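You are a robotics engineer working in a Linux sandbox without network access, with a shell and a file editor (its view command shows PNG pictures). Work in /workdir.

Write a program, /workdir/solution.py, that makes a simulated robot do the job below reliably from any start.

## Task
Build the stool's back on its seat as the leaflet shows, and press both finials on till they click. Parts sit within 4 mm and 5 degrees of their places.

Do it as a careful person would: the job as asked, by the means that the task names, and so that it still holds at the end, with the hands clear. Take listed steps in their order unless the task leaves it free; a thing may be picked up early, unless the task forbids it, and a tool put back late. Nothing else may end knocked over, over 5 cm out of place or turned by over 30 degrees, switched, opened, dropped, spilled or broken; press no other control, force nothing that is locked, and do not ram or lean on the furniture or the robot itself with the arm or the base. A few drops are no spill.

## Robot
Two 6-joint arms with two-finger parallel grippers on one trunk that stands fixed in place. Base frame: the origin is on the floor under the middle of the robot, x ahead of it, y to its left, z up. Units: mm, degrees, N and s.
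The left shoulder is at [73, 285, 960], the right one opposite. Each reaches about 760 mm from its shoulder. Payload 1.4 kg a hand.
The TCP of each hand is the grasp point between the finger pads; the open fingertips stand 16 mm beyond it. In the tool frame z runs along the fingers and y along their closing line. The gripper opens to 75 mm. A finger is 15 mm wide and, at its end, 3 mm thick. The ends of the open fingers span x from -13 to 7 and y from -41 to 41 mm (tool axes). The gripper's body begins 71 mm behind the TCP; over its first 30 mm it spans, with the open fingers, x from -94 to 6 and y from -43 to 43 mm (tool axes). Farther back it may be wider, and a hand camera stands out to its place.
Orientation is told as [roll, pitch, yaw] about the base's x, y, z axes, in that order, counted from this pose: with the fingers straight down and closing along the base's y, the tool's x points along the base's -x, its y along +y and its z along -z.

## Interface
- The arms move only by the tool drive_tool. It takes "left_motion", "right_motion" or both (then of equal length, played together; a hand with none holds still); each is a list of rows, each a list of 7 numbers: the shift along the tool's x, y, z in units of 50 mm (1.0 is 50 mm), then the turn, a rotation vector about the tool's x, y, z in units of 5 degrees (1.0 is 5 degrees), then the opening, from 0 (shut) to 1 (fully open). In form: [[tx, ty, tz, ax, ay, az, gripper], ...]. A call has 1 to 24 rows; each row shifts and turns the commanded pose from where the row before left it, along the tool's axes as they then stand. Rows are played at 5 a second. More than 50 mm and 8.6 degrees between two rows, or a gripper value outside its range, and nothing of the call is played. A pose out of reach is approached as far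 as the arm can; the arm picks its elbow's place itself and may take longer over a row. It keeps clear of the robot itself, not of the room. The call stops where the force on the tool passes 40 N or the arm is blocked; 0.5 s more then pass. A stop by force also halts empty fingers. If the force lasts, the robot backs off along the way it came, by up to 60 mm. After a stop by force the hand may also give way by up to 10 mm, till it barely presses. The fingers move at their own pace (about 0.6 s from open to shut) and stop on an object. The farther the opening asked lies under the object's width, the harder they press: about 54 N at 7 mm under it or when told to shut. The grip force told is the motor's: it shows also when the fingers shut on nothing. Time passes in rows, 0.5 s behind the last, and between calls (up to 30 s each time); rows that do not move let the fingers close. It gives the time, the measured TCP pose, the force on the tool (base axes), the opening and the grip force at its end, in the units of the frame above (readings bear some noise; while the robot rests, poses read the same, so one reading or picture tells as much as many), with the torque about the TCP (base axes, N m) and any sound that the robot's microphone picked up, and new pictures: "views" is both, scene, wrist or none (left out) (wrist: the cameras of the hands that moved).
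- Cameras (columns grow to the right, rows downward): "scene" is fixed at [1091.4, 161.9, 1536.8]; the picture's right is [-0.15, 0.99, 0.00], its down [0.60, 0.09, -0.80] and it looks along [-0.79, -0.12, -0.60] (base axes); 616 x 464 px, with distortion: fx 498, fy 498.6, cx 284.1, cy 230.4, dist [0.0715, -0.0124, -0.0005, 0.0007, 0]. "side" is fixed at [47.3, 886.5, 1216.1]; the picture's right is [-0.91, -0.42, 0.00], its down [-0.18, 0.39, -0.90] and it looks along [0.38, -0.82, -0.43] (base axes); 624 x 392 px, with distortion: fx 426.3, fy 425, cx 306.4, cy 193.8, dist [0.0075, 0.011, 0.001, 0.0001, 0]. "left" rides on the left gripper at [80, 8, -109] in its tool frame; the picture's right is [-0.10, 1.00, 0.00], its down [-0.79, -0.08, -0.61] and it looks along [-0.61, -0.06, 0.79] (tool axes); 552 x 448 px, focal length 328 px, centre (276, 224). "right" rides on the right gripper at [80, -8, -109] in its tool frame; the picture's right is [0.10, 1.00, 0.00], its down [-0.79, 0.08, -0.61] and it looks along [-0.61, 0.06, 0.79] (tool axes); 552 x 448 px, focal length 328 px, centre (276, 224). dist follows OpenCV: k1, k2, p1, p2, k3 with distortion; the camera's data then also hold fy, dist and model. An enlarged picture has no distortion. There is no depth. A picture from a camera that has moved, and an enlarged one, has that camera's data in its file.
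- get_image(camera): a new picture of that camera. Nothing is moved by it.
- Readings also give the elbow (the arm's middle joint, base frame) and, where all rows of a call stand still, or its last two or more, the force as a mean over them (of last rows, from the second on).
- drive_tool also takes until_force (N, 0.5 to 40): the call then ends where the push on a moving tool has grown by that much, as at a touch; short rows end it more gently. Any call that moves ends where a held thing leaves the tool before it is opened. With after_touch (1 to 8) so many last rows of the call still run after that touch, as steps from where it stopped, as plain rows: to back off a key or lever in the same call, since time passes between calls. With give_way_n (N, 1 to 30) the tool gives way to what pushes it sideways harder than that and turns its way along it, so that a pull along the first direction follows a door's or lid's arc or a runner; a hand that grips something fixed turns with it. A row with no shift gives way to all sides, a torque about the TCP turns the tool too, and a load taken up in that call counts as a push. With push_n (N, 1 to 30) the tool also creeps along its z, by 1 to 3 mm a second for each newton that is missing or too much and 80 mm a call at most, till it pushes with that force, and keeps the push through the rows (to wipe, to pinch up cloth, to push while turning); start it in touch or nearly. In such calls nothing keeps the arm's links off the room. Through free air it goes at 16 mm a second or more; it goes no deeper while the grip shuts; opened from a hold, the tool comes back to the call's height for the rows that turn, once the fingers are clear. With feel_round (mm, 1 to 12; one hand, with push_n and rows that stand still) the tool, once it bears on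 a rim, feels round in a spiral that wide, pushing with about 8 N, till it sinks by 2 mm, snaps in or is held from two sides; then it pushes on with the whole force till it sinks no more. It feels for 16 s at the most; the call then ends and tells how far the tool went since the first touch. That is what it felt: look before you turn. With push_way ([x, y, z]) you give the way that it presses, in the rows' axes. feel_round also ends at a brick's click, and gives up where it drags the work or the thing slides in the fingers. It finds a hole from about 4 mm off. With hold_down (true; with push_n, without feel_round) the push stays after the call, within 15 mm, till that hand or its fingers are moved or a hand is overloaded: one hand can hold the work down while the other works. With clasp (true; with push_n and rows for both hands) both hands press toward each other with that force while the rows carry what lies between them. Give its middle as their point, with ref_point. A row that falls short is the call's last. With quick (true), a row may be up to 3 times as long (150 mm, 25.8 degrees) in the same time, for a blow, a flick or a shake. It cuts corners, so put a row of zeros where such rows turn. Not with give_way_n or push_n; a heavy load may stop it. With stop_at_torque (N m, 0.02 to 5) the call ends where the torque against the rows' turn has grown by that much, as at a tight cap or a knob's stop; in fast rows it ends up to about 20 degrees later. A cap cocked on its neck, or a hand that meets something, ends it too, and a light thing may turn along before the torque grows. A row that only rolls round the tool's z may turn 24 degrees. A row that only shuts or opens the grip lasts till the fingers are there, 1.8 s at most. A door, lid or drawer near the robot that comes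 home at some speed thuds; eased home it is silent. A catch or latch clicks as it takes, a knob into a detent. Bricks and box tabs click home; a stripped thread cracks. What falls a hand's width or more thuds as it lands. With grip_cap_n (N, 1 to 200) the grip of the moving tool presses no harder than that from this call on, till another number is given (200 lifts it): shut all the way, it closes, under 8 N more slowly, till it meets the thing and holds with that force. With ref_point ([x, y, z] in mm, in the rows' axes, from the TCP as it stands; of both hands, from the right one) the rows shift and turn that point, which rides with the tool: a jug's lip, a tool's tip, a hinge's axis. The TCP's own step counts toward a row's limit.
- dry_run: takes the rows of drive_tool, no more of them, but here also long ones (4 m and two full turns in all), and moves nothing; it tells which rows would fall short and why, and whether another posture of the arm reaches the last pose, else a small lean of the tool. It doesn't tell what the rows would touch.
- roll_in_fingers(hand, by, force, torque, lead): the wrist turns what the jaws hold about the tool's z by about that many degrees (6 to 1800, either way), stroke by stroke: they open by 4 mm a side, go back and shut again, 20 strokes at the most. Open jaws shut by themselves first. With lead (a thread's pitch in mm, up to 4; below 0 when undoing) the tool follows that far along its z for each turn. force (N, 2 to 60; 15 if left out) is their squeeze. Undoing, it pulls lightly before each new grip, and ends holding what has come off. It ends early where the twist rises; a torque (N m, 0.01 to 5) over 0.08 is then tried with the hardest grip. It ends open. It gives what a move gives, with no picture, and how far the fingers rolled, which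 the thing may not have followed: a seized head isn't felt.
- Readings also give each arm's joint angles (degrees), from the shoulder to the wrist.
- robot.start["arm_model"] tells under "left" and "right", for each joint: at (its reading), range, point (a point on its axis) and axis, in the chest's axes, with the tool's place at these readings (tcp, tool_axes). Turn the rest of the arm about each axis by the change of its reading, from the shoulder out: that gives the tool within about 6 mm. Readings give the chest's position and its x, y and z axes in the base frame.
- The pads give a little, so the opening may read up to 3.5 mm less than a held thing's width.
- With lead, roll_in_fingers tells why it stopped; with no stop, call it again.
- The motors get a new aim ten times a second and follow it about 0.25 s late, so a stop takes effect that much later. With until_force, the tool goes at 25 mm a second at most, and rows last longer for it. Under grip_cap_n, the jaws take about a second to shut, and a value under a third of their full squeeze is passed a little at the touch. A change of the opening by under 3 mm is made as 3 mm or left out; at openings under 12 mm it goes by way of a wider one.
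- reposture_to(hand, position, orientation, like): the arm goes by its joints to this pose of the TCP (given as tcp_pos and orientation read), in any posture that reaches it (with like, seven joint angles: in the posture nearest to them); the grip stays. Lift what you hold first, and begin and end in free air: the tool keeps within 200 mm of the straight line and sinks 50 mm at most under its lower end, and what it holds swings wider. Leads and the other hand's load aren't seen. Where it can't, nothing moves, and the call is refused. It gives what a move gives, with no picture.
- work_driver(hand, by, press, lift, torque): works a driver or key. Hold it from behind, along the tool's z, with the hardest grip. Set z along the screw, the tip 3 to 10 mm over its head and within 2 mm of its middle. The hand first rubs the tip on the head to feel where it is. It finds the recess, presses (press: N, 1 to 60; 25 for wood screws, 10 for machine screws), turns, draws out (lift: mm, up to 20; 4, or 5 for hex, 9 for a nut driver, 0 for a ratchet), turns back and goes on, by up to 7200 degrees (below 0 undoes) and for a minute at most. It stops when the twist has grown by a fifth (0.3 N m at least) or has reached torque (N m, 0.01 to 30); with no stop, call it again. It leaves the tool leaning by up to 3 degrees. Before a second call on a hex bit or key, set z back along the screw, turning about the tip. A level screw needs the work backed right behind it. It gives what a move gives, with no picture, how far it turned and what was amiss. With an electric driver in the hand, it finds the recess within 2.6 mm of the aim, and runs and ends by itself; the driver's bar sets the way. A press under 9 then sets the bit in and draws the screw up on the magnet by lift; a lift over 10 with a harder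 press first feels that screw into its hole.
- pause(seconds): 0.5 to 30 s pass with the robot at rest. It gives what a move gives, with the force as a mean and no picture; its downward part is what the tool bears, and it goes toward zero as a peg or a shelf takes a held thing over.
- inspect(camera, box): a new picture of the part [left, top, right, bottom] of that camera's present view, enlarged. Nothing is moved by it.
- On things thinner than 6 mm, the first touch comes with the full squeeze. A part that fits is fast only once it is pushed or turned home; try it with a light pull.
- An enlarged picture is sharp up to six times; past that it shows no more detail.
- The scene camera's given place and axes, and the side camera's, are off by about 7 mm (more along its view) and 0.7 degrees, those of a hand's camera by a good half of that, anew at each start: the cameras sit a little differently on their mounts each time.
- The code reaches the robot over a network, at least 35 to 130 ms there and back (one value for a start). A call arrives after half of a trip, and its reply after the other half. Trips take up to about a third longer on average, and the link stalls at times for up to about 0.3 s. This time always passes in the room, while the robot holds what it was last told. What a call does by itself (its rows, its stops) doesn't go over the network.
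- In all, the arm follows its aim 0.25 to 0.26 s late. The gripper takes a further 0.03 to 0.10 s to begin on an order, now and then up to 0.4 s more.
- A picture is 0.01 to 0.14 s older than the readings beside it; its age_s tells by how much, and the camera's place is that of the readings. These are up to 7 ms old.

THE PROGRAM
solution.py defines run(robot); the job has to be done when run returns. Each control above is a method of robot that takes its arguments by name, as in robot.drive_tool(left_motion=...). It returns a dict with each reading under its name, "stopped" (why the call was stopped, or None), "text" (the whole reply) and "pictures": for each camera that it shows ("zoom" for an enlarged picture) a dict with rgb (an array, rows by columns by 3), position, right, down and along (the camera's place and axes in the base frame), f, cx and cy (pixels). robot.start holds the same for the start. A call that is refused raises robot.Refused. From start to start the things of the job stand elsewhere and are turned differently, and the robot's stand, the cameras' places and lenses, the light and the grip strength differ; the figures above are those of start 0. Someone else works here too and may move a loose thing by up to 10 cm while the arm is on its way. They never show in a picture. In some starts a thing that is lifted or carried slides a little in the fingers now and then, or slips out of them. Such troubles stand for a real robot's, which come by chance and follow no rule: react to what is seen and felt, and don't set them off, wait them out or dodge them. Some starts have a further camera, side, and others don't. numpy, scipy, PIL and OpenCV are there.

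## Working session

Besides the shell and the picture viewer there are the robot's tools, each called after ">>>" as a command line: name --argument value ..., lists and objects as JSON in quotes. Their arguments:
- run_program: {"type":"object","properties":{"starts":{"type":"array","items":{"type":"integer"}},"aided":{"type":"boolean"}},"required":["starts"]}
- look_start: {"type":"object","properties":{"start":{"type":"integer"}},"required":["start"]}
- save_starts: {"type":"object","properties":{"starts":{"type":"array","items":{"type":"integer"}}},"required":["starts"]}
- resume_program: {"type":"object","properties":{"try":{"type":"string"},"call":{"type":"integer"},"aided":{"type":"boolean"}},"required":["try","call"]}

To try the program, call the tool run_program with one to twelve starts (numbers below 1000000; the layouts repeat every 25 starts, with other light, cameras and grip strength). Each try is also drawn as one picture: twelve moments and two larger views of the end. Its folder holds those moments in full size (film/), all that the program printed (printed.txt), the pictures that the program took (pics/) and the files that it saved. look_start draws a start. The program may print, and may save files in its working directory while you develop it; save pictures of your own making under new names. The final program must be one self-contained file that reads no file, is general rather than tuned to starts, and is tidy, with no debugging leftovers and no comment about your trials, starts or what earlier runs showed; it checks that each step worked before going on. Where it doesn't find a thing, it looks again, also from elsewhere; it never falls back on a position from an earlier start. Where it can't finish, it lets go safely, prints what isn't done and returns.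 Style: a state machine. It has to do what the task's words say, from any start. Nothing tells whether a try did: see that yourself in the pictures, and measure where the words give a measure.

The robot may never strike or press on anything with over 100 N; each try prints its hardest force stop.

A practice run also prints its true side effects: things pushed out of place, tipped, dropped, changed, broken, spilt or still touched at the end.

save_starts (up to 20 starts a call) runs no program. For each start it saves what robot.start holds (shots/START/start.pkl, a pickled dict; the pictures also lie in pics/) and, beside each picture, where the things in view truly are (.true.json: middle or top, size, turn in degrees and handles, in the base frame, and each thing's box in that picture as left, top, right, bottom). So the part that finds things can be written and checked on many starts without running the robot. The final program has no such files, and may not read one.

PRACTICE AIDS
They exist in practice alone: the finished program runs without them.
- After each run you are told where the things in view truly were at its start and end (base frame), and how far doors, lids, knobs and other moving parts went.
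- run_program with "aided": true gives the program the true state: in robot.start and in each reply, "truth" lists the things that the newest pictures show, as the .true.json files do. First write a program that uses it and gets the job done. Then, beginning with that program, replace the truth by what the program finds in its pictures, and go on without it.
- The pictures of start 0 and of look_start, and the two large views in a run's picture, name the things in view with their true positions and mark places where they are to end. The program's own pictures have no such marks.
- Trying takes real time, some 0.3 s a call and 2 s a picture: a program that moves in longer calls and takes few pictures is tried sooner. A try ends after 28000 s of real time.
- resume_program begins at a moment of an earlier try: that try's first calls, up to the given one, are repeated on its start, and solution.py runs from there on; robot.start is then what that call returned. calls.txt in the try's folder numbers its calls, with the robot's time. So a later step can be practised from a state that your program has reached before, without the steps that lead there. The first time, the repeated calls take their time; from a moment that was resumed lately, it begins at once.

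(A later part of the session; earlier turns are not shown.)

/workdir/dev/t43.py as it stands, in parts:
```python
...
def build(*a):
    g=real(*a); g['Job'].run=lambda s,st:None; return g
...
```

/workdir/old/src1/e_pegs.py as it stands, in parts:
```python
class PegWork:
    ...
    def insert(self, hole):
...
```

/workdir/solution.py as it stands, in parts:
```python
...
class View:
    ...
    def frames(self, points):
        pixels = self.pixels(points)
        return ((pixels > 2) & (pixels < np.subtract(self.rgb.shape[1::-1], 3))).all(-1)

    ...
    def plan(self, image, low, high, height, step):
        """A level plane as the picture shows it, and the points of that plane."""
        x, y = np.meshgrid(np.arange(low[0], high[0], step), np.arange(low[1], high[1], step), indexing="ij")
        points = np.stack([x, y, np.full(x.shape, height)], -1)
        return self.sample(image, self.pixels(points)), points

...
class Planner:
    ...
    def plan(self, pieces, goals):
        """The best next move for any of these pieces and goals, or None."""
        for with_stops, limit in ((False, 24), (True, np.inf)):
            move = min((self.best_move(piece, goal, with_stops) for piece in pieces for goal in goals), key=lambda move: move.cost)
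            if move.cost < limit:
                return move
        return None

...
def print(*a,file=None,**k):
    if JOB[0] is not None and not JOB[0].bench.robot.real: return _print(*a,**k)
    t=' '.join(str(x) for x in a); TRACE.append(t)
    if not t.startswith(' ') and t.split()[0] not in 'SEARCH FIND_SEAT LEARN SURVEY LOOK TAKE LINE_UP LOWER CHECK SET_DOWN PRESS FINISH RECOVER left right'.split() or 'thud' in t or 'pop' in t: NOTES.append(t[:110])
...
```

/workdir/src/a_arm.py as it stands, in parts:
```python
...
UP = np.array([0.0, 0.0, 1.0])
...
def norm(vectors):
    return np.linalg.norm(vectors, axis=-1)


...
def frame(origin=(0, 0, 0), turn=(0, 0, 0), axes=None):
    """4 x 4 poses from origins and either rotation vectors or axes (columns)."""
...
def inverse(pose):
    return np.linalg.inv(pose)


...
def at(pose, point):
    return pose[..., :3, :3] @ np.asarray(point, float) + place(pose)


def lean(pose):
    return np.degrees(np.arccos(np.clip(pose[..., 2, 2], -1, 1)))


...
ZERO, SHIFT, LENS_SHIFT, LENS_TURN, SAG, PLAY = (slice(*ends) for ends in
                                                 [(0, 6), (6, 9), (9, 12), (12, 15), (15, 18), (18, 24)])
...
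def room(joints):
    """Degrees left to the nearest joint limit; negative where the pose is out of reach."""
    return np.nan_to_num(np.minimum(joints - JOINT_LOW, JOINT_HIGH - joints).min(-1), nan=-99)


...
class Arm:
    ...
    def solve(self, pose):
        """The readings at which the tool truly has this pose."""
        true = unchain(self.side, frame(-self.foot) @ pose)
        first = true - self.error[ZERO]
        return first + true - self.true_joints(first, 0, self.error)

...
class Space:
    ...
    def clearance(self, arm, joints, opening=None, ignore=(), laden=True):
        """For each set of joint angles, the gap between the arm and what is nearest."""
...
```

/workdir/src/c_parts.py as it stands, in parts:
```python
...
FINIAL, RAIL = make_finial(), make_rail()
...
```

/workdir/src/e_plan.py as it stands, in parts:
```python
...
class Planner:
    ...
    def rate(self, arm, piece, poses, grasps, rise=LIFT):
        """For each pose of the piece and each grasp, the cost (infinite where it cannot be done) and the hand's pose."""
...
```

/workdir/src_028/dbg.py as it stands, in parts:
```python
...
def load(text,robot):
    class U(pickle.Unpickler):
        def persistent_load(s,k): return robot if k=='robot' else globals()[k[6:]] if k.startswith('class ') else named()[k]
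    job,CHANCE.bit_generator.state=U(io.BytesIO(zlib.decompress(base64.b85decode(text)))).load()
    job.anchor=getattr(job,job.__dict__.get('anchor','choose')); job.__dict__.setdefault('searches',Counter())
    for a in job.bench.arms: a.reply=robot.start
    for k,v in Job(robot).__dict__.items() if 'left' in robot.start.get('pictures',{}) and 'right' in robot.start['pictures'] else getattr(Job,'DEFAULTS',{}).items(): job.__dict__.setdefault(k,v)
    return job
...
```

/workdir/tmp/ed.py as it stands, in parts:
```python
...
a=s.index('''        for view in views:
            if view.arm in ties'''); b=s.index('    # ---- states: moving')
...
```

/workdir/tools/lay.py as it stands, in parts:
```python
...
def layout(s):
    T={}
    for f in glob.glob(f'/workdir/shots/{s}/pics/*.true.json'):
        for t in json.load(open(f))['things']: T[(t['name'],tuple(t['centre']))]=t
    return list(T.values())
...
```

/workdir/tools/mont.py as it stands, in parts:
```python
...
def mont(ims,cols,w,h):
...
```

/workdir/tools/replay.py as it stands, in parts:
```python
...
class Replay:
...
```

View /workdir/start0/pics/000_scene.png

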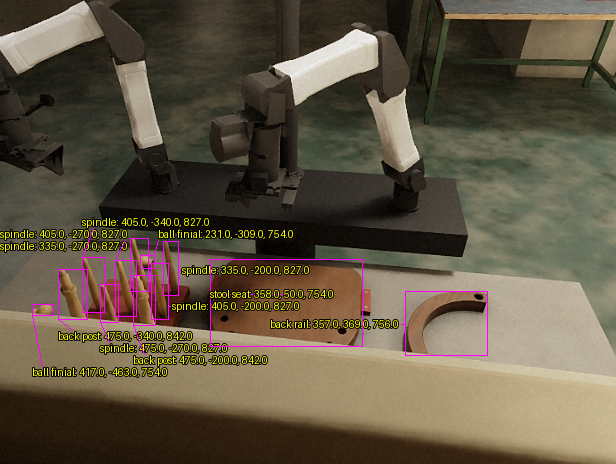

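```bash
cd /workdir && ls tools; cat tools/sf.py | head -40; cat tools/lie.py; cat tools/rp.py
```

```text
b.sh
cache.py
fits.py
kin.py
lay.py
lie.py
low.py
mm.py
mont.py
replay.py
res.py
rp.py
sd.py
sd2.py
sf.py
sub.py
tr.py
"""sf.py RUN call state last: resume from a checkpoint offline with the present code; draws the fits"""
import sys; sys.path.insert(0,'/workdir/tools')
from fits import *
import pickle
def from_state(D,n,state,last,own=False,quiet=False,patch=None):
    D=glob.glob(f'/workdir/runs/{D}*')[0]
    g=build(D+'/solution.py') if own else build(*sorted(glob.glob('/workdir/src/[a-y]_*.py')),'/workdir/src/dbg.py')
    import re; m=re.search(r'OFFSET=(\d+)',open(D+'/solution.py').read()); off=int(m.group(1)) if m else 0
    S=pickle.load(open(D+'/states.pkl','rb')); R=Replay(D,last-off); R.n=n-off; R.start=R.reply(n-off)
    g.update(KEEP=True,RESUME=(state,S[n,state]),OFFSET=n)
    if patch: patch(g)
    with contextlib.redirect_stdout(io.StringIO() if quiet else sys.stdout):
        try: g['run'](R)
        except End as e: print(e)
    return g
if __name__=='__main__':
    g=from_state(sys.argv[1],int(sys.argv[2]),sys.argv[3],int(sys.argv[4]),own='own' in sys.argv)
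    ims=pics(g,lambda n:True); cv2.imwrite('/workdir/tmp/a.png',mont(ims,min(4,len(ims)),448,448))
import sys,glob,pickle,time; sys.path.insert(0,'/workdir/tools')
from rp import *
src=sys.argv[1]
g=build(*sorted(glob.glob(f'/workdir/{src}/[a-y]_*.py')),'/workdir/src/dbg.py'); globals().update({k:v for k,v in g.items() if k not in('run','print')})
D='/workdir/runs/029_start210'; S=pickle.load(open(D+'/states.pkl','rb'))
class R: start={}; real=False
job=load(S[228,'choose'],R)
p=[p for p in job.loose if p.part is POST and not p.racked][0]; goal=job.open_goals[0]
def show():
    t=time.time(); m=job.planner.plan([p],[goal])
    print(at(p.pose,p.part.middle).round(),round(bearing(p.pose[:3,2])),m and ('%s %.0f'%(m.arm.name,m.cost),m.stop is not None,round(lean(m.grasp))),'%.0fs'%(time.time()-t),flush=True); return m is not None
show(); rng=np.random.default_rng(0); ok=[]
while len(ok)<int(sys.argv[2]):
    x,y=rng.uniform(-60,200),rng.uniform(-200,260); z=job.space.ground(np.array([[x,y,0.]]))[0]
    P=frame([x,y,z])@spun(rng.uniform(0,360))@POST.lying; B=moved_balls(P,POST.balls)
    if (job.space.ground(B[:,:3])>z).any() or job.space.gap(B,[p.name])<0: continue
    job.note(p,P); ok.append(show())
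print(sum(ok),len(ok))
import sys,time
sys.path.insert(0,'/workdir/tools')
from replay import *
from mont import mont
def build(*files):
    g={}; exec(compile(''.join(open(f).read() for f in files),'sol','exec'),g); return g
def draw(v,pts=None,col=(0,255,0),img=None,r=1):
    im=np.ascontiguousarray(v.rgb[:,:,::-1]).copy() if img is None else img
    if pts is not None and len(pts):
        for u in v.pixels(np.asarray(pts).reshape(-1,3)):
            if np.isfinite(u).all() and abs(u).max()<5000: cv2.circle(im,tuple((u*16).astype(int).tolist()),int(16*r),col,1,cv2.LINE_AA,4)
    return im
def side_on(v,P,z0,z1,half=22,k=6,axis=(0,0,1)):
    P=np.array(P,float); a=np.array(axis,float); e=np.cross(a,v.camera[:3,3]-P); e/=np.linalg.norm(e)
    z,s=np.meshgrid(np.arange(z1,z0,-1/k),np.arange(-half,half,1/k),indexing='ij')
    im=np.ascontiguousarray(v.sample(v.rgb,v.pixels(P+z[...,None]*a+s[...,None]*e))[:,:,::-1])
    for zz in range(int(np.ceil(z0/10)*10),int(z1),10):
        y=min(int((z1-zz)*k),len(im)-1); im[y,::4]=(0,255,0); cv2.putText(im,str(zz),(0,y-2),0,.4,(0,255,255),1)
    for ss in range(-20,21,5): im[::4,min(int((ss+half)*k),im.shape[1]-1)]=(255,0,0) if ss else (0,0,255)
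    return im
def outline(g,v,part,pose,img=None,col=(0,255,0),r=0.8):
    p,n=part.outline(g['place'](g['inverse'](pose)@v.camera)); return draw(v,g['apply'](pose,p),col,img,r)
```

```bash
cd /workdir && cat tools/replay.py | head -50; cat tools/fits.py | head -30; cat tools/mont.py
```

```text
import pickle,glob,cv2,numpy as np
class End(BaseException): pass
class Replay:
    replay=True
    class Refused(Exception): pass
    def __init__(s,D,upto=10**9):
        s.log=pickle.load(open(D+'/log.pkl','rb')); s.n=0; s.upto=upto; s.D=D
        num=lambda f:int(f.split('/')[-1].split('_')[0])
        fs={c:sorted(glob.glob(f'{D}/pics/*_{c}.png'),key=num) for c in('left','right','zoom','scene','side')}
        need={c:sum(c in e.get('reply',{}).get('pictures',{}) for e in s.log) for c in fs}
        for c in fs: fs[c]=[None]*(need[c]-len(fs[c]))+fs[c][max(0,len(fs[c])-need[c]):]
        for e in s.log:
            for c,p in e.get('reply',{}).get('pictures',{}).items(): p['file']=fs[c].pop(0)
        s.start=s.reply(0)
    def reply(s,n):
        r=dict(s.log[n]['reply']); r['pictures']={c:dict(p,rgb=np.ascontiguousarray(cv2.imread(p['file'])[:,:,::-1]) if p['file'] else None) for c,p in r['pictures'].items()}; return r
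    def __getattr__(s,name):
        def call(**kw):
            s.n+=1
            if s.n>=len(s.log) or s.n>s.upto: raise End('end of log')
            if s.log[s.n]['name']!=name: raise End(f'diverged at {s.n}: {name} vs {s.log[s.n]["name"]}')
            if 'refused' in s.log[s.n]: raise s.Refused(s.log[s.n]['refused'])
            return s.reply(s.n)
        return call
"""fits.py RUN exp.py first last [cols]: replay and draw the fits between two call numbers"""
import sys,json,io,contextlib; sys.path.insert(0,'/workdir/tools')
from rp import *
def replay(D,exp,upto=10**9,quiet=True,own=False):
    g=build(D+'/solution.py') if own else build(*sorted(glob.glob('src/[a-y]_*.py')),'src/dbg.py',exp); g['KEEP']=True
    with contextlib.redirect_stdout(io.StringIO() if quiet else sys.stdout):
        try: g['run'](Replay(D,upto))
        except End as e: print(e)
    return g
def pics(g,sel,crop=True,like=False):
    ims=[]
    for part,views,pose,r,n,cams,shown in g['FITS']:
        if not sel(n): continue
        for v,cam,sh in zip(views,cams,shown):
            p,nr=part.outline(g['place'](g['inverse'](r[0])@cam)); u=g['rays'](cam,g['apply'](r[0],p))*v.focal+v.centre
            sc,hid=g['edge_scores'](v,part,(v.camera@g['inverse'](cam)@r[0])[None],p,nr,1.5)
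            H,W=v.rgb.shape[:2]; lo=np.clip(u.min(0)-25,0,[W-20,H-20]); hi=np.clip(u.max(0)+25,20,[W,H]); c=(lo+hi)/2; s=max(hi-lo); k=448/s
            M=np.array([[k,0,224-k*c[0]],[0,k,224-k*c[1]]])
            src=v.rgb[:,:,::-1] if not like else cv2.cvtColor((v.layer(part.tint)[...,3]*255).astype(np.uint8),cv2.COLOR_GRAY2BGR)
            im=cv2.warpAffine(np.ascontiguousarray(src),M,(448,448))
            for x,a,h,o in zip(u@M[:,:2].T+M[:,2],sc[0],hid[0],sh): cv2.circle(im,tuple((x*16).clip(-1e5,1e5).astype(int).tolist()),14,(128,128,128) if not o else (255,0,0) if h else (0,255,0) if a>.38 else (0,0,255),-1,cv2.LINE_AA,4)
            ims.append((im[::-1,::-1].copy(),'#%d %s %.2f'%(n,v.arm.name[0],r[1])))
    return ims
if __name__=='__main__':
    a,b=int(sys.argv[3]),int(sys.argv[4]); g=replay(sys.argv[1],sys.argv[2],b+1,own=sys.argv[2]=='own')
    ims=pics(g,lambda n:a<=n<=b); cv2.imwrite('tmp/a.png',mont(ims,4,448,448)); print(len(ims))
import cv2,numpy as np,pickle
def mont(ims,cols,w,h):
    rows=(len(ims)+cols-1)//cols
    M=np.zeros((rows*h,cols*w,3),np.uint8)
    for i,(im,l) in enumerate(ims):
        s=min(w/im.shape[1],h/im.shape[0]); r=cv2.resize(im,None,fx=s,fy=s,interpolation=cv2.INTER_AREA)
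        y,x=i//cols*h,i%cols*w
        M[y:y+r.shape[0],x:x+r.shape[1]]=r
        cv2.putText(M,str(l),(x+4,y+18),0,0.6,(0,255,255),2)
    return M
if __name__=='__main__':
  for cam in ['scene','side','left','right']:
    ims=[]
    for s in range(25):
        d=pickle.load(open(f'shots/{s}/start.pkl','rb'))
        if cam in d['pictures']: ims.append((d['pictures'][cam]['rgb'][:,:,::-1],s))
    cv2.imwrite(f'tmp/m_{cam}.png',mont(ims,5,400,300))
```

```bash
cd /workdir && rm -f tmp/a.png && cat > tmp/stops.py <<'E'
import sys; sys.path.insert(0,'/workdir/tools')
from fits import *
D='/workdir/runs/033_start214'
g=build(D+'/solution.py'); V=[]
_f=g['find_red_blocks']
def frb(views,*a):
    V[:]=views; return _f(views,*a)
g['find_red_blocks']=frb
g['STOP_AT']=lambda s,n:n=='take'
with contextlib.redirect_stdout(io.StringIO()):
    try: g['run'](Replay(D))
    except End as e: print(e)
ims=[]
for sgn in (-1,1):
  for i,v in enumerate(V):
    lo,hi=(-170,sgn*185-60),(20,sgn*185+60)
    if v.frames(np.array([[-70,sgn*180,-12.]]))[0]:
        im,_=v.plan(v.rgb,lo,hi,-12.,0.5); im=np.ascontiguousarray(im[:,:,::-1]); im=np.clip(im*1.5,0,255).astype(np.uint8)
        for x in (-110,-30): im[int((x+170)*2),::3]=(0,255,0)
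        for y in (164,196): im[::3,int((sgn*y-lo[1])*2)]=(0,255,0)
        ims.append((im,'%d %s %d'%(i,v.arm.name[0],sgn)))
print(len(ims)); cv2.imwrite('tmp/a.png',mont(ims,6,240,380))
E
python tmp/stops.py
```

```text
13
```

View /workdir/tmp/a.png

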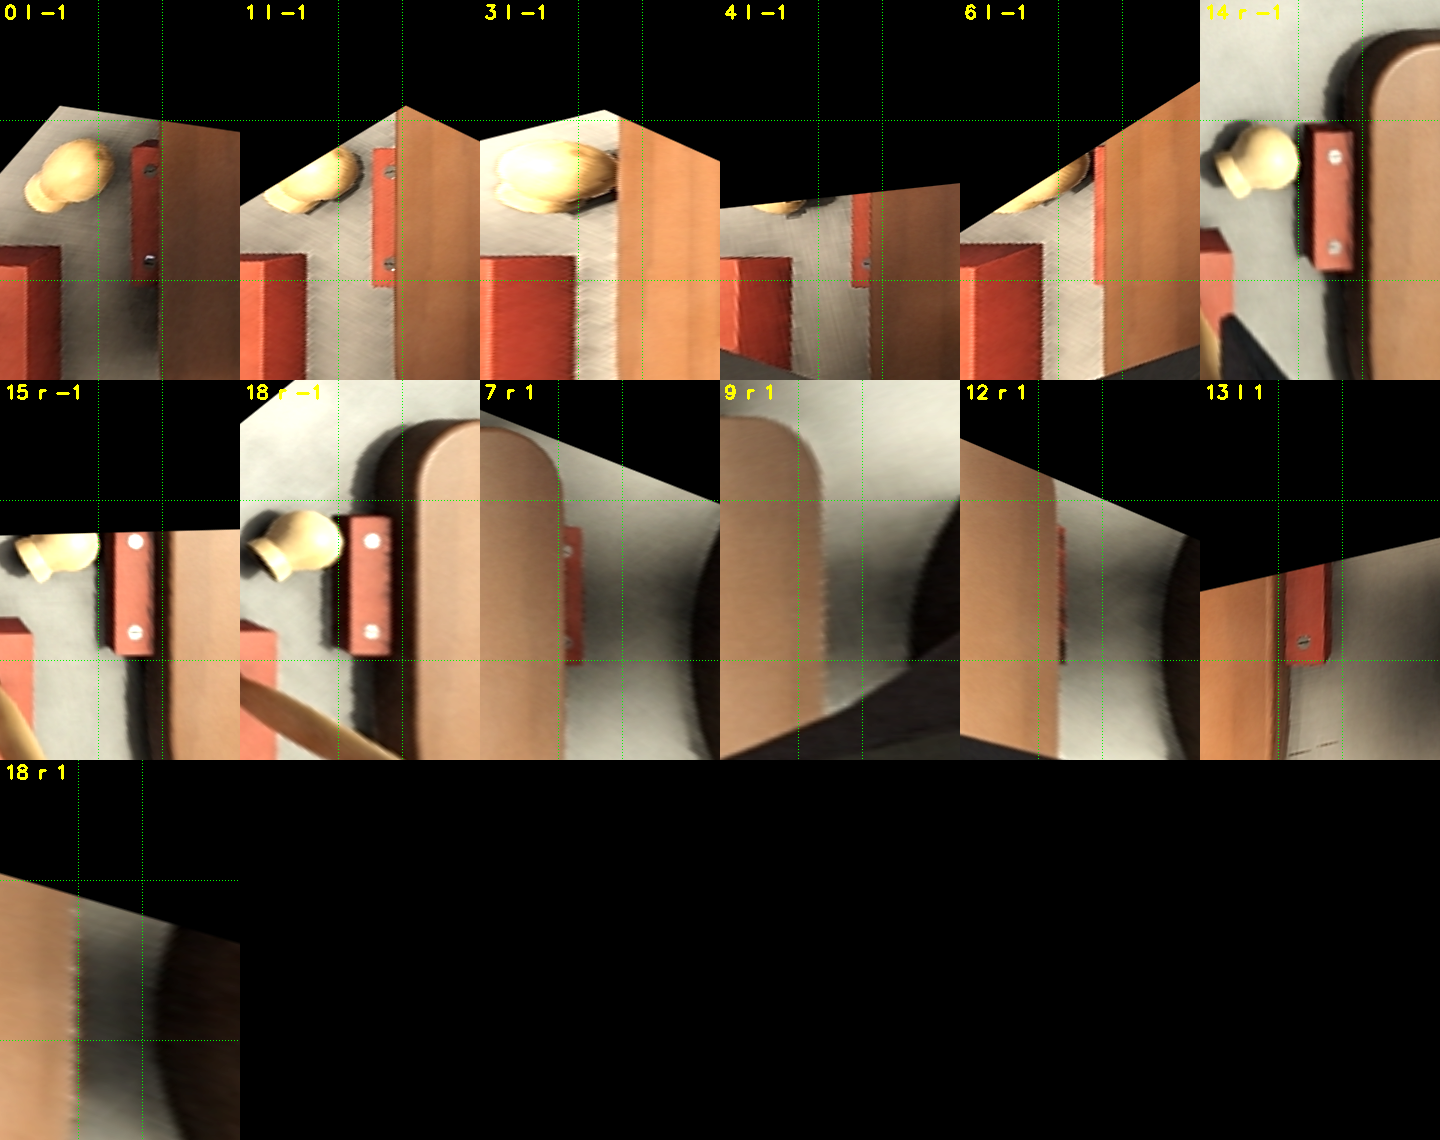

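```bash
cd /workdir && grep -n -A70 "TAKE.*finial" runs/033_start222/trace.txt | grep -v "tie\|  fit" | cut -c1-170 | head -60; echo; python - <<'E'
import glob,re,numpy as np
M=[]
for f in glob.glob('/workdir/runs/03[3]_*/trace.txt')+glob.glob('/workdir/runs/029_*/trace.txt'):
    st=None
    for l in open(f):
        if l[0]!=' ': st=l.split()[0]+(' F' if 'finial' in l else '') if l.split()[0].isupper() else st
        m=re.match(r'   approach (\w+) (\d+) miss \[([^\]]*)\]',l)
        if m and st.startswith('TAKE'): M.append((st,int(m.group(2)),np.linalg.norm(np.array(m.group(3).split(),float)),f[14:26]))
for s in('TAKE','TAKE F'):
    a=np.array([(n,x) for t,n,x,_ in M if t==s]); print(s,len(a),np.bincount(a[:,0].astype(int)),np.percentile(a[:,1],[50,90,95,99]).round(1))
print([(f,round(x,1),t) for t,n,x,f in M if x>4])
E
```

```text
223:TAKE #346 t=736 right finial no. 10 at [ -46.6 -477.6  -13. ] cost 25 tilt -18 head -4 -> (array([ -92., -100.,   22.]), 0)
225-   approach right 1 miss [ 0.6 -0.2  0.5] bias [ 0.1  0.1 -0.1  0.2  0.1  0.1]
226-SET_DOWN #353 t=767 
227-   release: off [ 2.  -1.4 -2.5] lean 0.3@147 yaw 89.6 F [ 0.8 -0.5 -1. ] w 28.9
228-LOOK #361 t=787 
231:TAKE #367 t=799 right finial no. 10 at [ -89.6 -103.2   22. ] cost 3 tilt 15 head 60 -> right finial
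233-   approach right 3 miss [-1.3 -0.6 -1.4] bias [ 0.2 -0.7 -0.1  0.1 -0.1 -0. ]
234-LINE_UP #376 t=825 
241-   approach right 2 miss [ 0.4 -0.2  0.1] bias [-0.1 -0.3 -0.1  0.1 -0.1  0.1]
247-   approach right 1 miss [-0.  -0.3 -1.8] bias [-0.1 -0.2 -0.3  0.3 -0.1  0. ]
253-   approach right 2 miss [-0.  -0.5  0.2] bias [ 0.  -0.1 -0.4  0.4 -0.1  0. ]
259-   approach right 3 miss [-0.4  0.9  0.6] bias [-0.1 -0.1 -0.4  0.5  0.  -0. ]
266-LOWER #398 t=869 
267-   sink: tcp off [ 1.7 -0.2  2.4] turn [ 0.1 -0.3 -0.1] F [ 1.2 -0.1  6.2] w 28.5
268-PRESS #399 t=874 
269-   lean 10 tcp [-1.2 -0.9 -1.4] turn [-0.2  0.4 -0. ] F [-3.  -0.5 11.2] w 28.5
270-   lean 14 tcp [-1.7 -1.2 -2.1] turn [-0.3  0.7 -0. ] F [-0.7 -1.2 16. ] w 28.5
271-  SOUND 402 heard snap
272-   lean 18 tcp [-2.  -1.4 -3.4] turn [-0.5  0.8 -0.1] F [ 0.6  0.5 20.3] w 28.5
273-   lean 0 tcp [-1.1 -0.8 -0.2] turn [-0.3  0.3 -0. ] F [ 1.1 -0.3  0.5] w 28.5
274-   release: off [ 0.6 -1.   2.3] lean 0.2@85 yaw 14.8 F [ 1.1 -0.3  0.5] w 28.5
275-LOOK #405 t=886 
278:TAKE #413 t=899 right finial no. 11 at [-115.5 -201.7  -13. ] cost 25 tilt -23 head -35 -> (array([ -92., -100.,   22.]), 0)
280-   approach right 3 miss [-0.7 -3.5  9.8] bias [ 1.1  1.8  1.5 -1.7 -0.7  1.2]
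281-the hand does not get to the finial
282-RECOVER #420 t=927 
283-LOOK #423 t=934 
286:TAKE #429 t=944 right finial no. 11 at [-118.2 -200.7  -13. ] cost 35 tilt -23 head -35 -> (array([ -92., -100.,   22.]), 0)
288-   approach right 3 miss [ 0.3 -1.7  9.6] bias [ 1.2  1.7  1.8 -2.   0.4  1.3]
289-the hand does not get to the finial
290-RECOVER #436 t=973 
291-LOOK #439 t=980 
294:TAKE #445 t=988 right finial no. 11 at [-117.6 -202.   -13. ] cost 45 tilt -23 head -35 -> (array([ -92., -100.,   22.]), 0)
296-   approach right 3 miss [-1.7 -4.6  8.9] bias [ 1.2  1.6  1.9 -2.  -1.3  1.4]
297-the hand does not get to the finial
298-RECOVER #452 t=1016 
299-LOOK #455 t=1023 
302:TAKE #461 t=1031 right finial no. 11 at [-116.  -201.7  -13. ] cost 45 tilt -9 head -58 -> (array([-55.,  35.,  15.]), 79)
304-   approach right 3 miss [-0.6 -1.4  6. ] bias [ 1.2  1.9  1.3 -2.   0.5  1.3]
305-the hand does not get to the finial
306-RECOVER #468 t=1060 
307-LOOK #471 t=1067 
310:TAKE #477 t=1076 right finial no. 11 at [-117.8 -200.4  -13. ] cost 49 tilt -9 head -83 -> (array([-55.,  35.,  15.]), 79)
312-   approach right 3 miss [-0.7  0.4 -1.2] bias [ 0.4 -1.   0.1  0.3  0.1  0.5]
313-the finial was not gripped
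314-RECOVER #485 t=1110 
315-LOOK #488 t=1116 
318:TAKE #494 t=1125 right finial no. 11 at [-122.6 -180.7  -13. ] cost 52 tilt -33 head -84 -> (array([-55., -35.,  15.]), 79)
320-STOPPED 501 stopped in row 12 (right hand): the force on the tool passed its limit at 45 N (the readings are from after the stop); the commanded pose is now the measu
321-the right arm was stopped: stopped in row 12 (right hand): the force on the tool passed its limit at 45 N (the readings are from after the stop); the commanded pose i
322-RECOVER #501 t=1160 
323-LOOK #504 t=1166 
326:TAKE #510 t=1176 right finial no. 11 at [-123.9 -180.3  -13. ] cost 52 tilt 36 head -267 -> (array([-55., -35.,  15.]), 79)
328-   approach right 3 miss [ 0.7 -4.6  2.7] bias [ 1.3  1.8  0.7 -1.9 -1.5 -1.2]
329-the hand does not get to the finial
330-RECOVER #517 t=1211 
331-STOPPED 519 stopped in row 1 (right hand): the force on the tool passed its limit at 47 N (the readings are from after the stop); the commanded pose is now the measur
332-the right arm was stopped: stopped in row 1 (right hand): the force on the tool passed its limit at 47 N (the readings are from after the stop); the commanded pose is
333-RECOVER #519 t=1214 
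334-LOOK #522 t=1219 

TAKE 222 [  0  45  77 100] [1.4 2.1 2.3 2.7]
TAKE F 117 [ 0 24 32 61] [ 1.5  3.2  5.1 10.4]
[('033_start218', np.float64(5.0), 'TAKE F'), ('033_start222', np.float64(10.4), 'TAKE F'), ('033_start222', np.float64(9.8), 'TAKE F'), ('033_start222', np.float64(10.2), 'TAKE F'), ('033_start222', np.float64(6.2), 'TAKE F'), ('033_start222', np.float64(5.4), 'TAKE F'), ('033_start222', np.float64(17.0), 'TAKE F'), ('033_start214', np.float64(4.7), 'TAKE F'), ('033_start214', np.float64(4.9), 'TAKE F')]
```

```bash
cd /workdir && grep -n -B3 -A40 "TAKE.*finial" runs/033_start220/trace.txt | grep -v "tie" | cut -c1-170 | tail -60
```

```text
238-SEARCH #350 t=756 
239-SEARCH #353 t=760 
240-SEARCH #356 t=764 
241-SEARCH #359 t=768 
242-SEARCH #362 t=772 
243-LOOK #365 t=776 
244-   fit finial #371 l [117.4 133.7  10.8] moved [-1.2  0.8  0. ] lean 79.0@-122 yaw -122.5 q 0.67
245-   fit finial #371 l [112.3 127.4  10.8] moved [0.3 3.4 0. ] lean 79.0@-122 yaw -122.4 q 0.58
246-LOOK #371 t=793 
247-   fit finial #377 r [-104.7 -457.   -17.2] moved [0.2 0.2 0. ] lean 79.0@46 yaw 46.6 q 0.94
248-   fit finial #377 r [-104.9 -457.2  -17.2] moved [ 0.  -0.8  0. ] lean 79.0@47 yaw 47.1 q 0.93
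249:TAKE #377 t=818 right finial no. 11 at [ -89.9 -441.4  -13. ] cost 25 tilt -19 head 46 -> (array([ -92., -100.,   22.]), 0)
250-   fit finial #380 r [-106.5 -454.9  -17.9] moved [-1.8  2.2 -0.7] lean 79.0@46 yaw 46.6 q 0.92
251-   approach right 3 miss [-0.4 -1.  -1.4] bias [ 0.3 -0.3  0.   0.4  0.2  0.6]
252-SET_DOWN #386 t=855 
253-   release: off [ 2.5 -1.3  0.4] lean 0.8@-128 yaw 45.0 F [ 1.1  1.  -0.8] w 29.0
254-LOOK #394 t=874 
255-   fit finial #402 l [ -86.4 -102.7    0. ] moved [-0.5 -1.4  0. ] lean 0.0@0 yaw 0.5 q 0.87
256-   fit finial #402 l [ -86.9 -106.6    0. ] moved [-0.1  0.1  0. ] lean 0.0@0 yaw 1.3 q 0.84
257:TAKE #402 t=888 left finial no. 11 at [ -86.4 -102.7   22. ] cost 6 tilt 20 head -44 -> left finial
258-   fit finial #405 l [ -88.4 -105.1    2. ] moved [-2.  -2.3  2. ] lean 0.0@0 yaw 0.5 q 0.82
259-   approach left 1 miss [-1.2  0.  -0.7] bias [ 0.1 -0.  -0.1 -0.   0.3  0. ]
260-LINE_UP #409 t=908 
261-   fit group #415 l [-0.1  0.4 -0.8] moved [-0.2 -0.2 -0.7] lean 0.2@-110 yaw -0.2 q 0.84
262-   fit group #415 l [-0.4  0.5  0.2] moved [-0.4  0.5  0.2] lean 0.0@0 yaw 0.0 q 0.73
263-   fit group #415 r [3.4 0.2 1.3] moved [ 3.  -0.5  1.8] lean 0.3@170 yaw -0.4 q 0.79
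264-   fit group #415 r [0.6 0.9 0.1] moved [0.6 0.9 0.1] lean 0.0@0 yaw 0.0 q 0.85
265-   fit finial #415 lr [ 50.2 118.7 190.2] moved [ 1.  -2.7  0. ] lean 1.8@-5 yaw -7.1 q 0.89
266-   fit finial #415 lr [ 50.1 118.6 190.2] moved [ 0.9 -2.7  0. ] lean 1.9@-2 yaw -7.1 q 0.89
267-   approach left 1 miss [ 0.1  0.5 -1.3] bias [ 0.1  0.  -0.2  0.2  0.2 -0.1]
268-   fit group #418 l [-1.6 -0.1 -1.7] moved [-1.8 -0.3 -1.4] lean 0.5@-108 yaw 0.2 q 0.80
269-   fit group #418 l [1.5 0.2 0.4] moved [1.5 0.2 0.4] lean 0.0@0 yaw 0.0 q 0.89
270-   fit group #418 r [ 3.4 -0.4  1.7] moved [ 3.4 -0.5  1.6] lean 0.2@75 yaw -0.2 q 0.79
271-   fit group #418 r [0.3 0.9 0.3] moved [0.3 0.9 0.3] lean 0.0@0 yaw 0.0 q 0.81
272-   fit finial #418 lr [ 49.2 125.4 178.7] moved [0.2 2.1 0. ] lean 1.3@169 yaw -7.1 q 0.84
273-   approach left 1 miss [0.2 0.3 0.6] bias [ 0.1  0.1 -0.3  0.2  0.1 -0.2]
274-   fit group #421 l [-0.9  2.3 -1.7] moved [-1.1  2.9 -1.5] lean 0.3@-115 yaw 0.5 q 0.80
275-   fit group #421 l [ 2.7 -0.1  0.4] moved [ 2.7 -0.1  0.4] lean 0.0@0 yaw 0.0 q 0.89
276-   fit group #421 r [ 4.  -0.5  1.1] moved [ 3.9 -0.4  1.3] lean 0.1@168 yaw 0.0 q 0.74
277-   fit group #421 r [0.7 1.4 0.2] moved [0.7 1.4 0.2] lean 0.0@0 yaw 0.0 q 0.82
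278-   fit finial #421 lr [ 48.7 122.8 180.3] moved [-0.2 -0.  -0.3] lean 1.1@151 yaw -7.3 q 0.87
279-LOWER #421 t=927 
280-   sink: tcp off [0.8 0.  1. ] turn [-0.3 -0.2  0.1] F [1.4 0.1 5.2] w 28.1
281-PRESS #422 t=931 
282-   lean 10 tcp [-0.9 -0.2 -1.8] turn [ 0.   0.3 -0. ] F [ 1.5  0.1 13.8] w 28.1
283-  SOUND 424 heard snap
284-   lean 14 tcp [-2.3 -0.3 -3.1] turn [-0.2  0.7 -0. ] F [-3.1  0.8 15.2] w 28.1
285-   lean 0 tcp [-0.6 -0.8 -0.8] turn [-0.4  0.1 -0. ] F [0.2 0.1 0. ] w 28.1
286-   release: off [ 0.2 -0.8  0.2] lean 0.6@98 yaw -7.4 F [0.2 0.1 0. ] w 28.1
287-no way was found to move a finial
288-RECOVER #427 t=943 
289-LOOK #428 t=950 
290-   fit finial #436 l [105.4 161.5  10.8] moved [-0.9 -1.1  0. ] lean 79.0@-97 yaw -97.5 q 0.80
291-no way was found to move a finial
292-RECOVER #436 t=964 
293-LOOK #437 t=983 
294-   fit finial #443 l [116.1 121.9   6.3] moved [ 0.2 -0.1  0. ] lean 151.1@46 yaw -133.4 q 0.91
295-no way was found to move a finial
296-RECOVER #443 t=993 
297-LOOK #444 t=1002 
```

```bash
cd /workdir && grep -n "finial\|early" runs/033_start220/trace.txt | grep -v "  fit" | cut -c1-260 | head -8; grep -n -A8 "TAKE.*cost 118" runs/033_start220/trace.txt | cut -c1-200; grep -h "TAKE.*finial" runs/033_*/trace.txt runs/029_*/trace.txt | sed -E 's/.*(left|right) finial no\. [0-9]+ at (\[[^]]*\]) cost ([0-9]+) (tilt [-0-9]+ head [-0-9]+).*/\3 \1 \2 \4/' | sort -rn | head -40
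```

```text
7:   pos [ 121.4 -254.3] pos [ 121.6 -395. ] spi [ -20.3 -324.8] spi [ 120.7 -325.3] spi [  50.5 -395.6] spi [ -20.4 -254.7] spi [  50.7 -254.7] spi [  50.5 -324.8] rai [-17.  400.8] 158 fin [ 282.8 -369.5] -59 fin [ -85.5 -441.3] 46 early []
228:TAKE #332 t=696 right finial no. 10 at [ 280.9 -368.2  -13. ] cost 118 tilt 55 head 27 -> (array([-55., -35.,  15.]), 79)
231:the finial was not gripped
236:the finial is not where it was
249:TAKE #377 t=818 right finial no. 11 at [ -89.9 -441.4  -13. ] cost 25 tilt -19 head 46 -> (array([ -92., -100.,   22.]), 0)
257:TAKE #402 t=888 left finial no. 11 at [ -86.4 -102.7   22. ] cost 6 tilt 20 head -44 -> left finial
287:no way was found to move a finial
291:no way was found to move a finial
228:TAKE #332 t=696 right finial no. 10 at [ 280.9 -368.2  -13. ] cost 118 tilt 55 head 27 -> (array([-55., -35.,  15.]), 79)
229-   fit finial #335 r [ 270.  -349.4  -18.4] moved [ 0.1  0.2 -1.2] lean 79.0@-59 yaw -59.3 q 0.92
230-   approach right 3 miss [-1.  -0.9 -3.3] bias [ 0.3 -1.   2.6 -1.1  0.6  0.3]
231-the finial was not gripped
232-RECOVER #340 t=729 
233-LOOK #343 t=735 
234-   fit finial #349 r [ 243.8 -378.2  -28. ] moved [0. 0. 0.] lean 0.0@0 yaw 0.0 q 0.00
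235-   fit finial #349 r [ 251.2 -393.6  -28. ] moved [0. 0. 0.] lean 0.0@0 yaw 0.0 q 0.00
236-the finial is not where it was
118 right [ 280.9 -368.2  -13. ] tilt 55 head 27
57 right [-146.6 -248.3  -13. ] tilt -23 head -45
57 right [-122.6 -179.8  -13. ] tilt -7 head 67
54 right [ 253.1 -209.   -13. ] tilt 49 head -11
54 left [-123.5 -180.2  -13. ] tilt 20 head -84
53 right [ -68.9 -271.1  -13. ] tilt 45 head 14
52 right [-123.9 -180.3  -13. ] tilt 36 head -267
52 right [-122.6 -180.7  -13. ] tilt -33 head -84
50 right [ -66.  -383.8  -13. ] tilt 20 head 1
49 right [194.8 -92.9 -13. ] tilt 41 head -23
49 right [-117.8 -200.4  -13. ] tilt -9 head -83
49 right [ -65.2 -292.3  -13. ] tilt 4 head -1
49 right [ -30.3 -210.2  -13. ] tilt 4 head -69
49 right [  78.6 -204.8  -13. ] tilt -9 head 84
49 right [  -8.3 -206.5  -13. ] tilt -9 head -254
47 right [ 269.4 -189.3  -13. ] tilt 49 head 50
47 right [ 255.4 -387.   -13. ] tilt 48 head 46
46 right [ 230.3 -421.   -13. ] tilt 41 head -1
46 left [-127.3 -368.   -13. ] tilt 46 head -97
46 left [-103.1    6.2   15. ] tilt 46 head -115
45 right [-140.1 -310.8  -13. ] tilt -5 head 1
45 right [-117.6 -202.   -13. ] tilt -23 head -35
45 right [-116.  -201.7  -13. ] tilt -9 head -58
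43 right [210.8 -63.7 -13. ] tilt 35 head -23
40 right [198.1 -95.8 -13. ] tilt 41 head -23
40 right [198.  -95.4 -13. ] tilt 42 head 11
40 left [ -87.3 -208.3  -13. ] tilt 44 head -71
37 right [-103.9 -261.4  -13. ] tilt -10 head 68
36 right [ 267.7 -190.2  -13. ] tilt 49 head 49
36 right [ 217.2 -398.2  -13. ] tilt 38 head -15
35 right [-118.2 -200.7  -13. ] tilt -23 head -35
35 right [ 278.  -280.8  -13. ] tilt 45 head 37
35 left [-154.6 -198.6  -13. ] tilt 34 head -45
34 right [  65.9 -521.9  -13. ] tilt -14 head 37
33 right [-108.6 -201.4  -13. ] tilt 45 head 84
30 right [ 213.2 -109.9  -13. ] tilt 48 head 69
29 right [-158.6 -423.1  -13. ] tilt -24 head 32
28 right [-124.9 -285.5  -13. ] tilt -18 head 55
28 right [ -91.9 -290.7  -13. ] tilt -19 head -93
27 right [-174.3 -259.   -13. ] tilt -24 head -121
```

```bash
cd /workdir && cat tools/lay.py; python - <<'E'
import sys; sys.path.insert(0,'tools')
from lay import layout
import numpy as np
for s in range(25):
    T=layout(s); o=np.array([t['centre'] for t in T if 'seat' in t['name']][0])+[-7.5,0,14]
    print(s,o[:2],[((np.array(t['centre'])-o)[:2].round().tolist()) for t in T if 'finial' in t['name']])
E
```

```text
import json,glob,numpy as np
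def layout(s):
    T={}
    for f in glob.glob(f'/workdir/shots/{s}/pics/*.true.json'):
        for t in json.load(open(f))['things']: T[(t['name'],tuple(t['centre']))]=t
    return list(T.values())
if __name__=='__main__':
  for s in range(25):
    T=layout(s); seat=np.array([t['centre'] for t in T if 'seat' in t['name']][0])
    print(s,seat[:2],[(t['name'][5:9],(np.array(t['centre'])-seat+[7.5,0,0])[:2].astype(int).tolist(),int(t['yaw'])) for t in T if not any(w in t['name'] for w in('spindle','post','seat'))])
0 [350.5  50. ] [[66.0, -513.0], [-120.0, -359.0]]
1 [450.5   0. ] [[84.0, -198.0], [-148.0, -199.0]]
2 [400.5 100. ] [[-28.0, -204.0], [-32.0, -487.0]]
3 [450.5   0. ] [[36.0, -494.0], [-122.0, -254.0]]
4 [450.5 100. ] [[-6.0, -201.0], [-114.0, -276.0]]
5 [350.5  50. ] [[206.0, -60.0], [-140.0, -248.0]]
6 [400.5  50. ] [[108.0, -480.0], [-62.0, -382.0]]
7 [400.5 100. ] [[70.0, -517.0], [220.0, -103.0]]
8 [500.5 -50. ] [[-64.0, -264.0], [-164.0, -254.0]]
9 [400.5 100. ] [[202.0, -306.0], [202.0, -481.0]]
10 [450.5  50. ] [[212.0, -505.0], [-114.0, -231.0]]
11 [450.5 100. ] [[-106.0, -197.0], [256.0, -206.0]]
12 [450.5 -50. ] [[-148.0, -472.0], [234.0, -415.0]]
13 [449.5 100. ] [[-114.0, -344.0], [-160.0, -230.0]]
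14 [450.5  50. ] [[200.0, -94.0], [-82.0, -209.0]]
15 [400.5 -50. ] [[222.0, -388.0], [-102.0, -374.0]]
16 [400.5   0. ] [[-102.0, -260.0], [262.0, -382.0]]
17 [400.5 150. ] [[-132.0, -316.0], [-88.0, -437.0]]
18 [450.5  50. ] [[-124.0, -285.0], [272.0, -182.0]]
19 [450.5  50. ] [[282.0, -275.0], [-154.0, -394.0]]
20 [450.5 100. ] [[286.0, -356.0], [-84.0, -436.0]]
21 [400.5   0. ] [[-62.0, -284.0], [-152.0, -264.0]]
22 [350.5 -50. ] [[-114.0, -197.0], [-44.0, -470.0]]
23 [500.5  50. ] [[-156.0, -422.0], [-156.0, -207.0]]
24 [450.5 -50. ] [[-108.0, -485.0], [-126.0, -374.0]]
```

```bash
cd /workdir && cat > tmp/far.py <<'E'
import sys,glob,pickle,time; sys.path.insert(0,'/workdir/tools')
from rp import *
g=build(*sorted(glob.glob(f'/workdir/src/[a-y]_*.py')),'/workdir/src/dbg.py'); globals().update({k:v for k,v in g.items() if k not in('run','print')})
D=glob.glob('/workdir/runs/'+sys.argv[1]+'*')[0]; S=pickle.load(open(D+'/states.pkl','rb'))
class R: start={}; real=False
job=load(S[int(sys.argv[2]),'take'],R)
p=job.piece; arm=job.move.arm; print(arm.foot,arm.error[ZERO],arm.error[SAG])
c,h=job.planner.rate(arm,p,[p.pose],FINIAL.grasps); c=c[0]+FINIAL.grasp_costs
for k in np.argsort(c)[:8]:
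    H=h[0,k]; J=arm.solve(np.array([H,frame(45*UP)@H,H@frame([0,0,-50])]))
    print('%.0f'%c[k],'tilt %d'%(180-lean(H)),'ball in tool',at(inverse(H),at(p.pose,FINIAL.middle)),'J',J[0],'room',room(J),'gap',job.space.clearance(arm,J,56,ignore=[p.name,'left','right'],laden=False))
E
python tmp/far.py 033_start220 332; python - <<'E'
import pickle,glob,numpy as np,re
W=[]
for D in sorted(glob.glob('/workdir/runs/033_*')+glob.glob('/workdir/runs/029_*')):
    L=pickle.load(open(D+'/log.pkl','rb'))
    for l in open(D+'/trace.txt'):
        m=re.match(r'TAKE #(\d+) t=\d+ (\w+) finial',l)
        if m:
            for e in L[int(m.group(1))+1:int(m.group(1))+14]:
                r=e['kw'].get(m.group(2)+'_motion')
                if r and r[0][6]==0: W.append(e['reply'][m.group(2)+'_width']); break
print(np.sort(W).round(1))
E
```

```text
[-414.7 -398.4  198.1] [-0.7  1.7 -1.  -3.3  0.9 -1.2] [-0.5 -0.2  0.3]
75 tilt 55 ball in tool [ 0. -0. 12.] J [ -2.   83.9  31.4  16.   64.4 -15.9] room [14.4 15.2 43.8] gap [-2.2 23.6 25.5]
inf tilt 149 ball in tool [ 0. -0. 12.] J [  6.3   nan   nan   nan 114.7  81.6] room [-99. -99. -99.] gap [32. 32. 32.]
inf tilt 145 ball in tool [ 0.  0. 12.] J [  5.9   nan   nan   nan 112.6  69.8] room [-99. -99. -99.] gap [32. 32. 32.]
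inf tilt 141 ball in tool [ 0.  0. 12.] J [  5.3   nan   nan   nan 109.   59. ] room [-99. -99. -99.] gap [32. 32. 32.]
inf tilt 136 ball in tool [ 0. -0. 12.] J [  4.4   nan   nan   nan 104.3  49.2] room [-99. -99. -99.] gap [32. 32. 32.]
inf tilt 132 ball in tool [ 0.  0. 12.] J [ 3.4  nan  nan  nan 98.8 40.3] room [-99. -99. -99.] gap [32. 32. 32.]
inf tilt 128 ball in tool [ 0. -0. 12.] J [ 2.2  nan  nan  nan 92.6 32.1] room [-99. -99. -99.] gap [32. 32. 32.]
inf tilt 124 ball in tool [ 0.  0. 12.] J [ 0.9  nan  nan  nan 85.9 24.5] room [-99. -99. -99.] gap [32. 32. 32.]
[ 0.   0.  27.4 27.5 27.7 27.7 27.7 27.8 27.8 27.8 27.8 27.8 27.8 27.9
 27.9 27.9 27.9 27.9 27.9 27.9 27.9 27.9 28.  28.  28.  28.  28.  28.
 28.  28.  28.  28.  28.  28.  28.  28.1 28.1 28.1 28.1 28.1 28.1 28.1
 28.1 28.1 28.1 28.1 28.1 28.1 28.1 28.1 28.1 28.1 28.1 28.1 28.1 28.1
 28.1 28.1 28.1 28.1 28.1 28.1 28.1 28.1 28.1 28.1 28.2 28.2 28.2 28.2
 28.2 28.2 28.2 28.2 28.2 28.2 28.2 28.2 28.2 28.2 28.2 28.2 28.2 28.2
 28.2 28.3 28.3 28.3 28.3 28.3 28.3 28.3 28.3 28.3 28.4 28.4 28.4 28.4
 28.4 28.4 28.4 28.5 33.3 37.1 37.8 37.8 37.8 38.2]
```

```bash
cd /workdir && grep -n -B10 -A14 "STOPPED" runs/033_start215/trace.txt | cut -c1-190; python - <<'E'
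import pickle,numpy as np
np.set_printoptions(precision=1,suppress=True,linewidth=200)
L=pickle.load(open('/workdir/runs/033_start215/log.pkl','rb'))
for n in range(375,386):
    e=L[n]; r=e['reply']; k=[x for x in e['kw'] if 'motion' in x]
    print(n,e['name'],len(e['kw'][k[0]]) if k else '', r.get('clock'), r.get('right_tcp_pos'),r.get('right_joint angles'),r.get('right_force'),(r.get('stopped') or '')[:60])
print(L[381]['reply']['text'][:900]); print(L[382]['reply']['text'][:900])
E
```

```text
243-PRESS #369 t=788 
244-   lean 10 tcp [-1.  -1.  -1.2] turn [-0.4  0.3 -0. ] F [-1.   0.2 11.9] w 28.1
245-  SOUND 371 heard snap
246-   lean 14 tcp [-2.1 -1.7 -2.3] turn [-0.5  0.7 -0. ] F [-0.1  0.1 16.1] w 28.1
247-   lean 0 tcp [-0.9 -0.2 -1. ] turn [-0.   0.2  0.1] F [-0.1  0.8 -0.4] w 28.1
248-   release: off [0.2 0.6 0.8] lean 0.3@88 yaw 15.4 F [-0.1  0.8 -0.4] w 28.1
249-LOOK #374 t=801 
250-   fit finial #380 r [ 233.8 -401.1  -17.2] moved [-0. -0.  0.] lean 79.0@163 yaw 163.3 q 0.83
251-   fit finial #380 r [ 248.2 -404.   -17.2] moved [-0.1 -0.4  0. ] lean 79.0@162 yaw 162.1 q 0.86
252-TAKE #380 t=810 right finial no. 11 at [ 227.6 -397.4  -13. ] cost 26 tilt 38 head -17 -> (array([ -92., -100.,   22.]), 0)
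253:STOPPED 382 stopped (right hand): the force on the tool passed its limit at 40 N (the readings are from after the stop); the commanded pose is now the measured one
254-   fit finial #383 r [ 263.7 -411.2  -10.1] moved [15.6 -7.2  7.1] lean 79.0@162 yaw 162.1 q 0.92
255-   approach right 3 miss [-21.3   0.1  -6.5] bias [ 0.8  2.7 -2.8 -3.  -1.2  1.8]
256-the hand does not get to the finial
257-RECOVER #387 t=839 
258-LOOK #390 t=844 
259-SHORT 391 right row 5 (row 5: the arm can't take that pose from this posture; short by 5.0 mm and 1.0 degrees)
260-   fit finial #397 r [ 226.5 -400.7  -17.2] moved [-2.4  0.2  0. ] lean 79.0@164 yaw 164.5 q 0.86
261-   fit finial #397 r [ 238.  -404.   -17.2] moved [-0.5 -1.8  0. ] lean 79.0@164 yaw 164.3 q 0.90
262-TAKE #397 t=854 right finial no. 11 at [ 217.2 -398.2  -13. ] cost 36 tilt 38 head -15 -> (array([ -92., -100.,   22.]), 0)
263-   fit finial #400 r [ 237.  -403.2  -17.8] moved [-1.1  0.9 -0.6] lean 79.0@164 yaw 164.3 q 0.93
264-   approach right 1 miss [0.2 0.2 0.8] bias [ 0.1  0.4 -0.5 -0.2  0.1  0.2]
265-SET_DOWN #404 t=880 
266-   release: off [-0.2 -2.7  1.6] lean 0.6@73 yaw 112.6 F [1.4 1.4 0.1] w 28.6
267-LOOK #415 t=909 
375 drive_tool 12 803.7 [573.4, -398.0, 874.0] [-11.3, 70.3, 0.0, 17.4, 81.2, 97.3, 35.8] [-2.7, 1.3, 0.9] 
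376 pause  805.3 [579.6, -399.3, 880.8] [-11.3, 70.4, 0.0, 15.6, 80.9, 97.3, 36.0] [-0.8, 0.6, 1.3] 
377 get_image  None None None None 
378 drive_tool 13 808.6 [583.6, -449.1, 853.9] [-15.8, 70.3, 0.0, 22.6, 72.5, 80.9, -38.8] [2.0, 0.8, 0.0] 
379 pause  810.2 [583.8, -449.5, 853.9] [-15.8, 70.2, 0.0, 22.6, 72.5, 80.8, -39.5] [2.3, 0.1, 0.6] 
380 get_image  None None None None 
381 drive_tool 9 823.7 [593.2, -446.1, 830.9] [-14.5, 47.7, 0.0, 75.4, 22.4, 93.6, 3.2] [-10.2, -1.0, 20.3] 
382 pause  825.2 [578.5, -432.9, 789.2] [-13.5, 50.2, 0.0, 79.8, 19.1, 94.1, 4.9] [-4.0, 2.3, -0.5] stopped (right hand): the force on the tool passed its limit
383 get_image  None None None None 
384 drive_tool 12 828.5 [615.6, -448.1, 765.9] [-14.2, 62.7, 0.0, 60.8, 26.3, 93.8, 4.1] [-8.1, 3.2, 0.7] 
385 drive_tool 14 832.0 [621.1, -452.2, 758.1] [-14.4, 65.4, 0.0, 57.4, 27.0, 93.8, 3.9] [-8.7, 1.7, 1.5] 
clock: 823.7
left_tcp_pos: [363.1, -66.0, 1052.6]
left_orientation: [-5.8, -45.0, -47.8]
left_force: [0.4, -2.7, 1.0]
left_torque: [0.04, 0.03, -0.03]
left_width: 74.8
left_finger_force: 0.3
left_joint angles: [48.5, 14.7, 0.0, 80.4, 39.7, 84.7, 0.5]
left_elbow: [118.1, 234.9, 1215.0]
right_tcp_pos: [593.2, -446.1, 830.9]
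right_orientation: [-1.4, -34.6, -18.4]
right_force: [-10.2, -1.0, 20.3]
right_torque: [0.62, 0.3, 0.5]
right_width: 55.6
right_finger_force: 0.1
right_joint angles: [-14.5, 47.7, 0.0, 75.4, 22.4, 93.6, 3.2]
right_elbow: [268.0, -353.9, 1137.9]
right joints allow a turn about the tool's z of: [110.0, -120.0]
chest position: [-0.7, 0.2, 959.8]
chest axes: [[1.0, 0.0, 0.0007], [0.0, 1.0, -0.0003], [-0.0007, 0.0003, 1.0]]
clock: 825.2
left_tcp_pos: [363.2, -65.9, 1052.3]
left_orientation: [-5.8, -45.0, -47.8]
left_force: [0.6, -0.2, -0.5]
left_mean force: [2.03, -1.91, 1.03]
left_torque: [0.03, 0.0, 0.01]
left_width: 74.8
left_finger_force: 0.1
left_joint angles: [48.4, 14.8, 0.0, 80.5, 39.7, 84.6, 0.4]
left_elbow: [118.1, 234.9, 1215.0]
right_tcp_pos: [578.5, -432.9, 789.2]
right_orientation: [-1.2, -31.2, -19.1]
right_force: [-4.0, 2.3, -0.5]
right_mean force: [-15.69, 0.67, 13.39]
right_torque: [-0.01, -0.05, 0.04]
right_width: 55.9
right_finger_force: 0.1
right_joint angles: [-13.5, 50.2, 0.0, 79.8, 19.1, 94.1, 4.9]
right_elbow: [276.9, -352.0, 1129.1]
chest position: [-0.1, 0.1, 960.1]
chest axes: [[1.0, 0.0, 0.0], [0.0, 1.0, 0.0], [0.0, 0.0, 1.0]]
stops so far: 1, the hardest at 40 N
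stopped (right hand): the force on the tool passed its limit at 40 N (the readings are from after the stop); the comm
```

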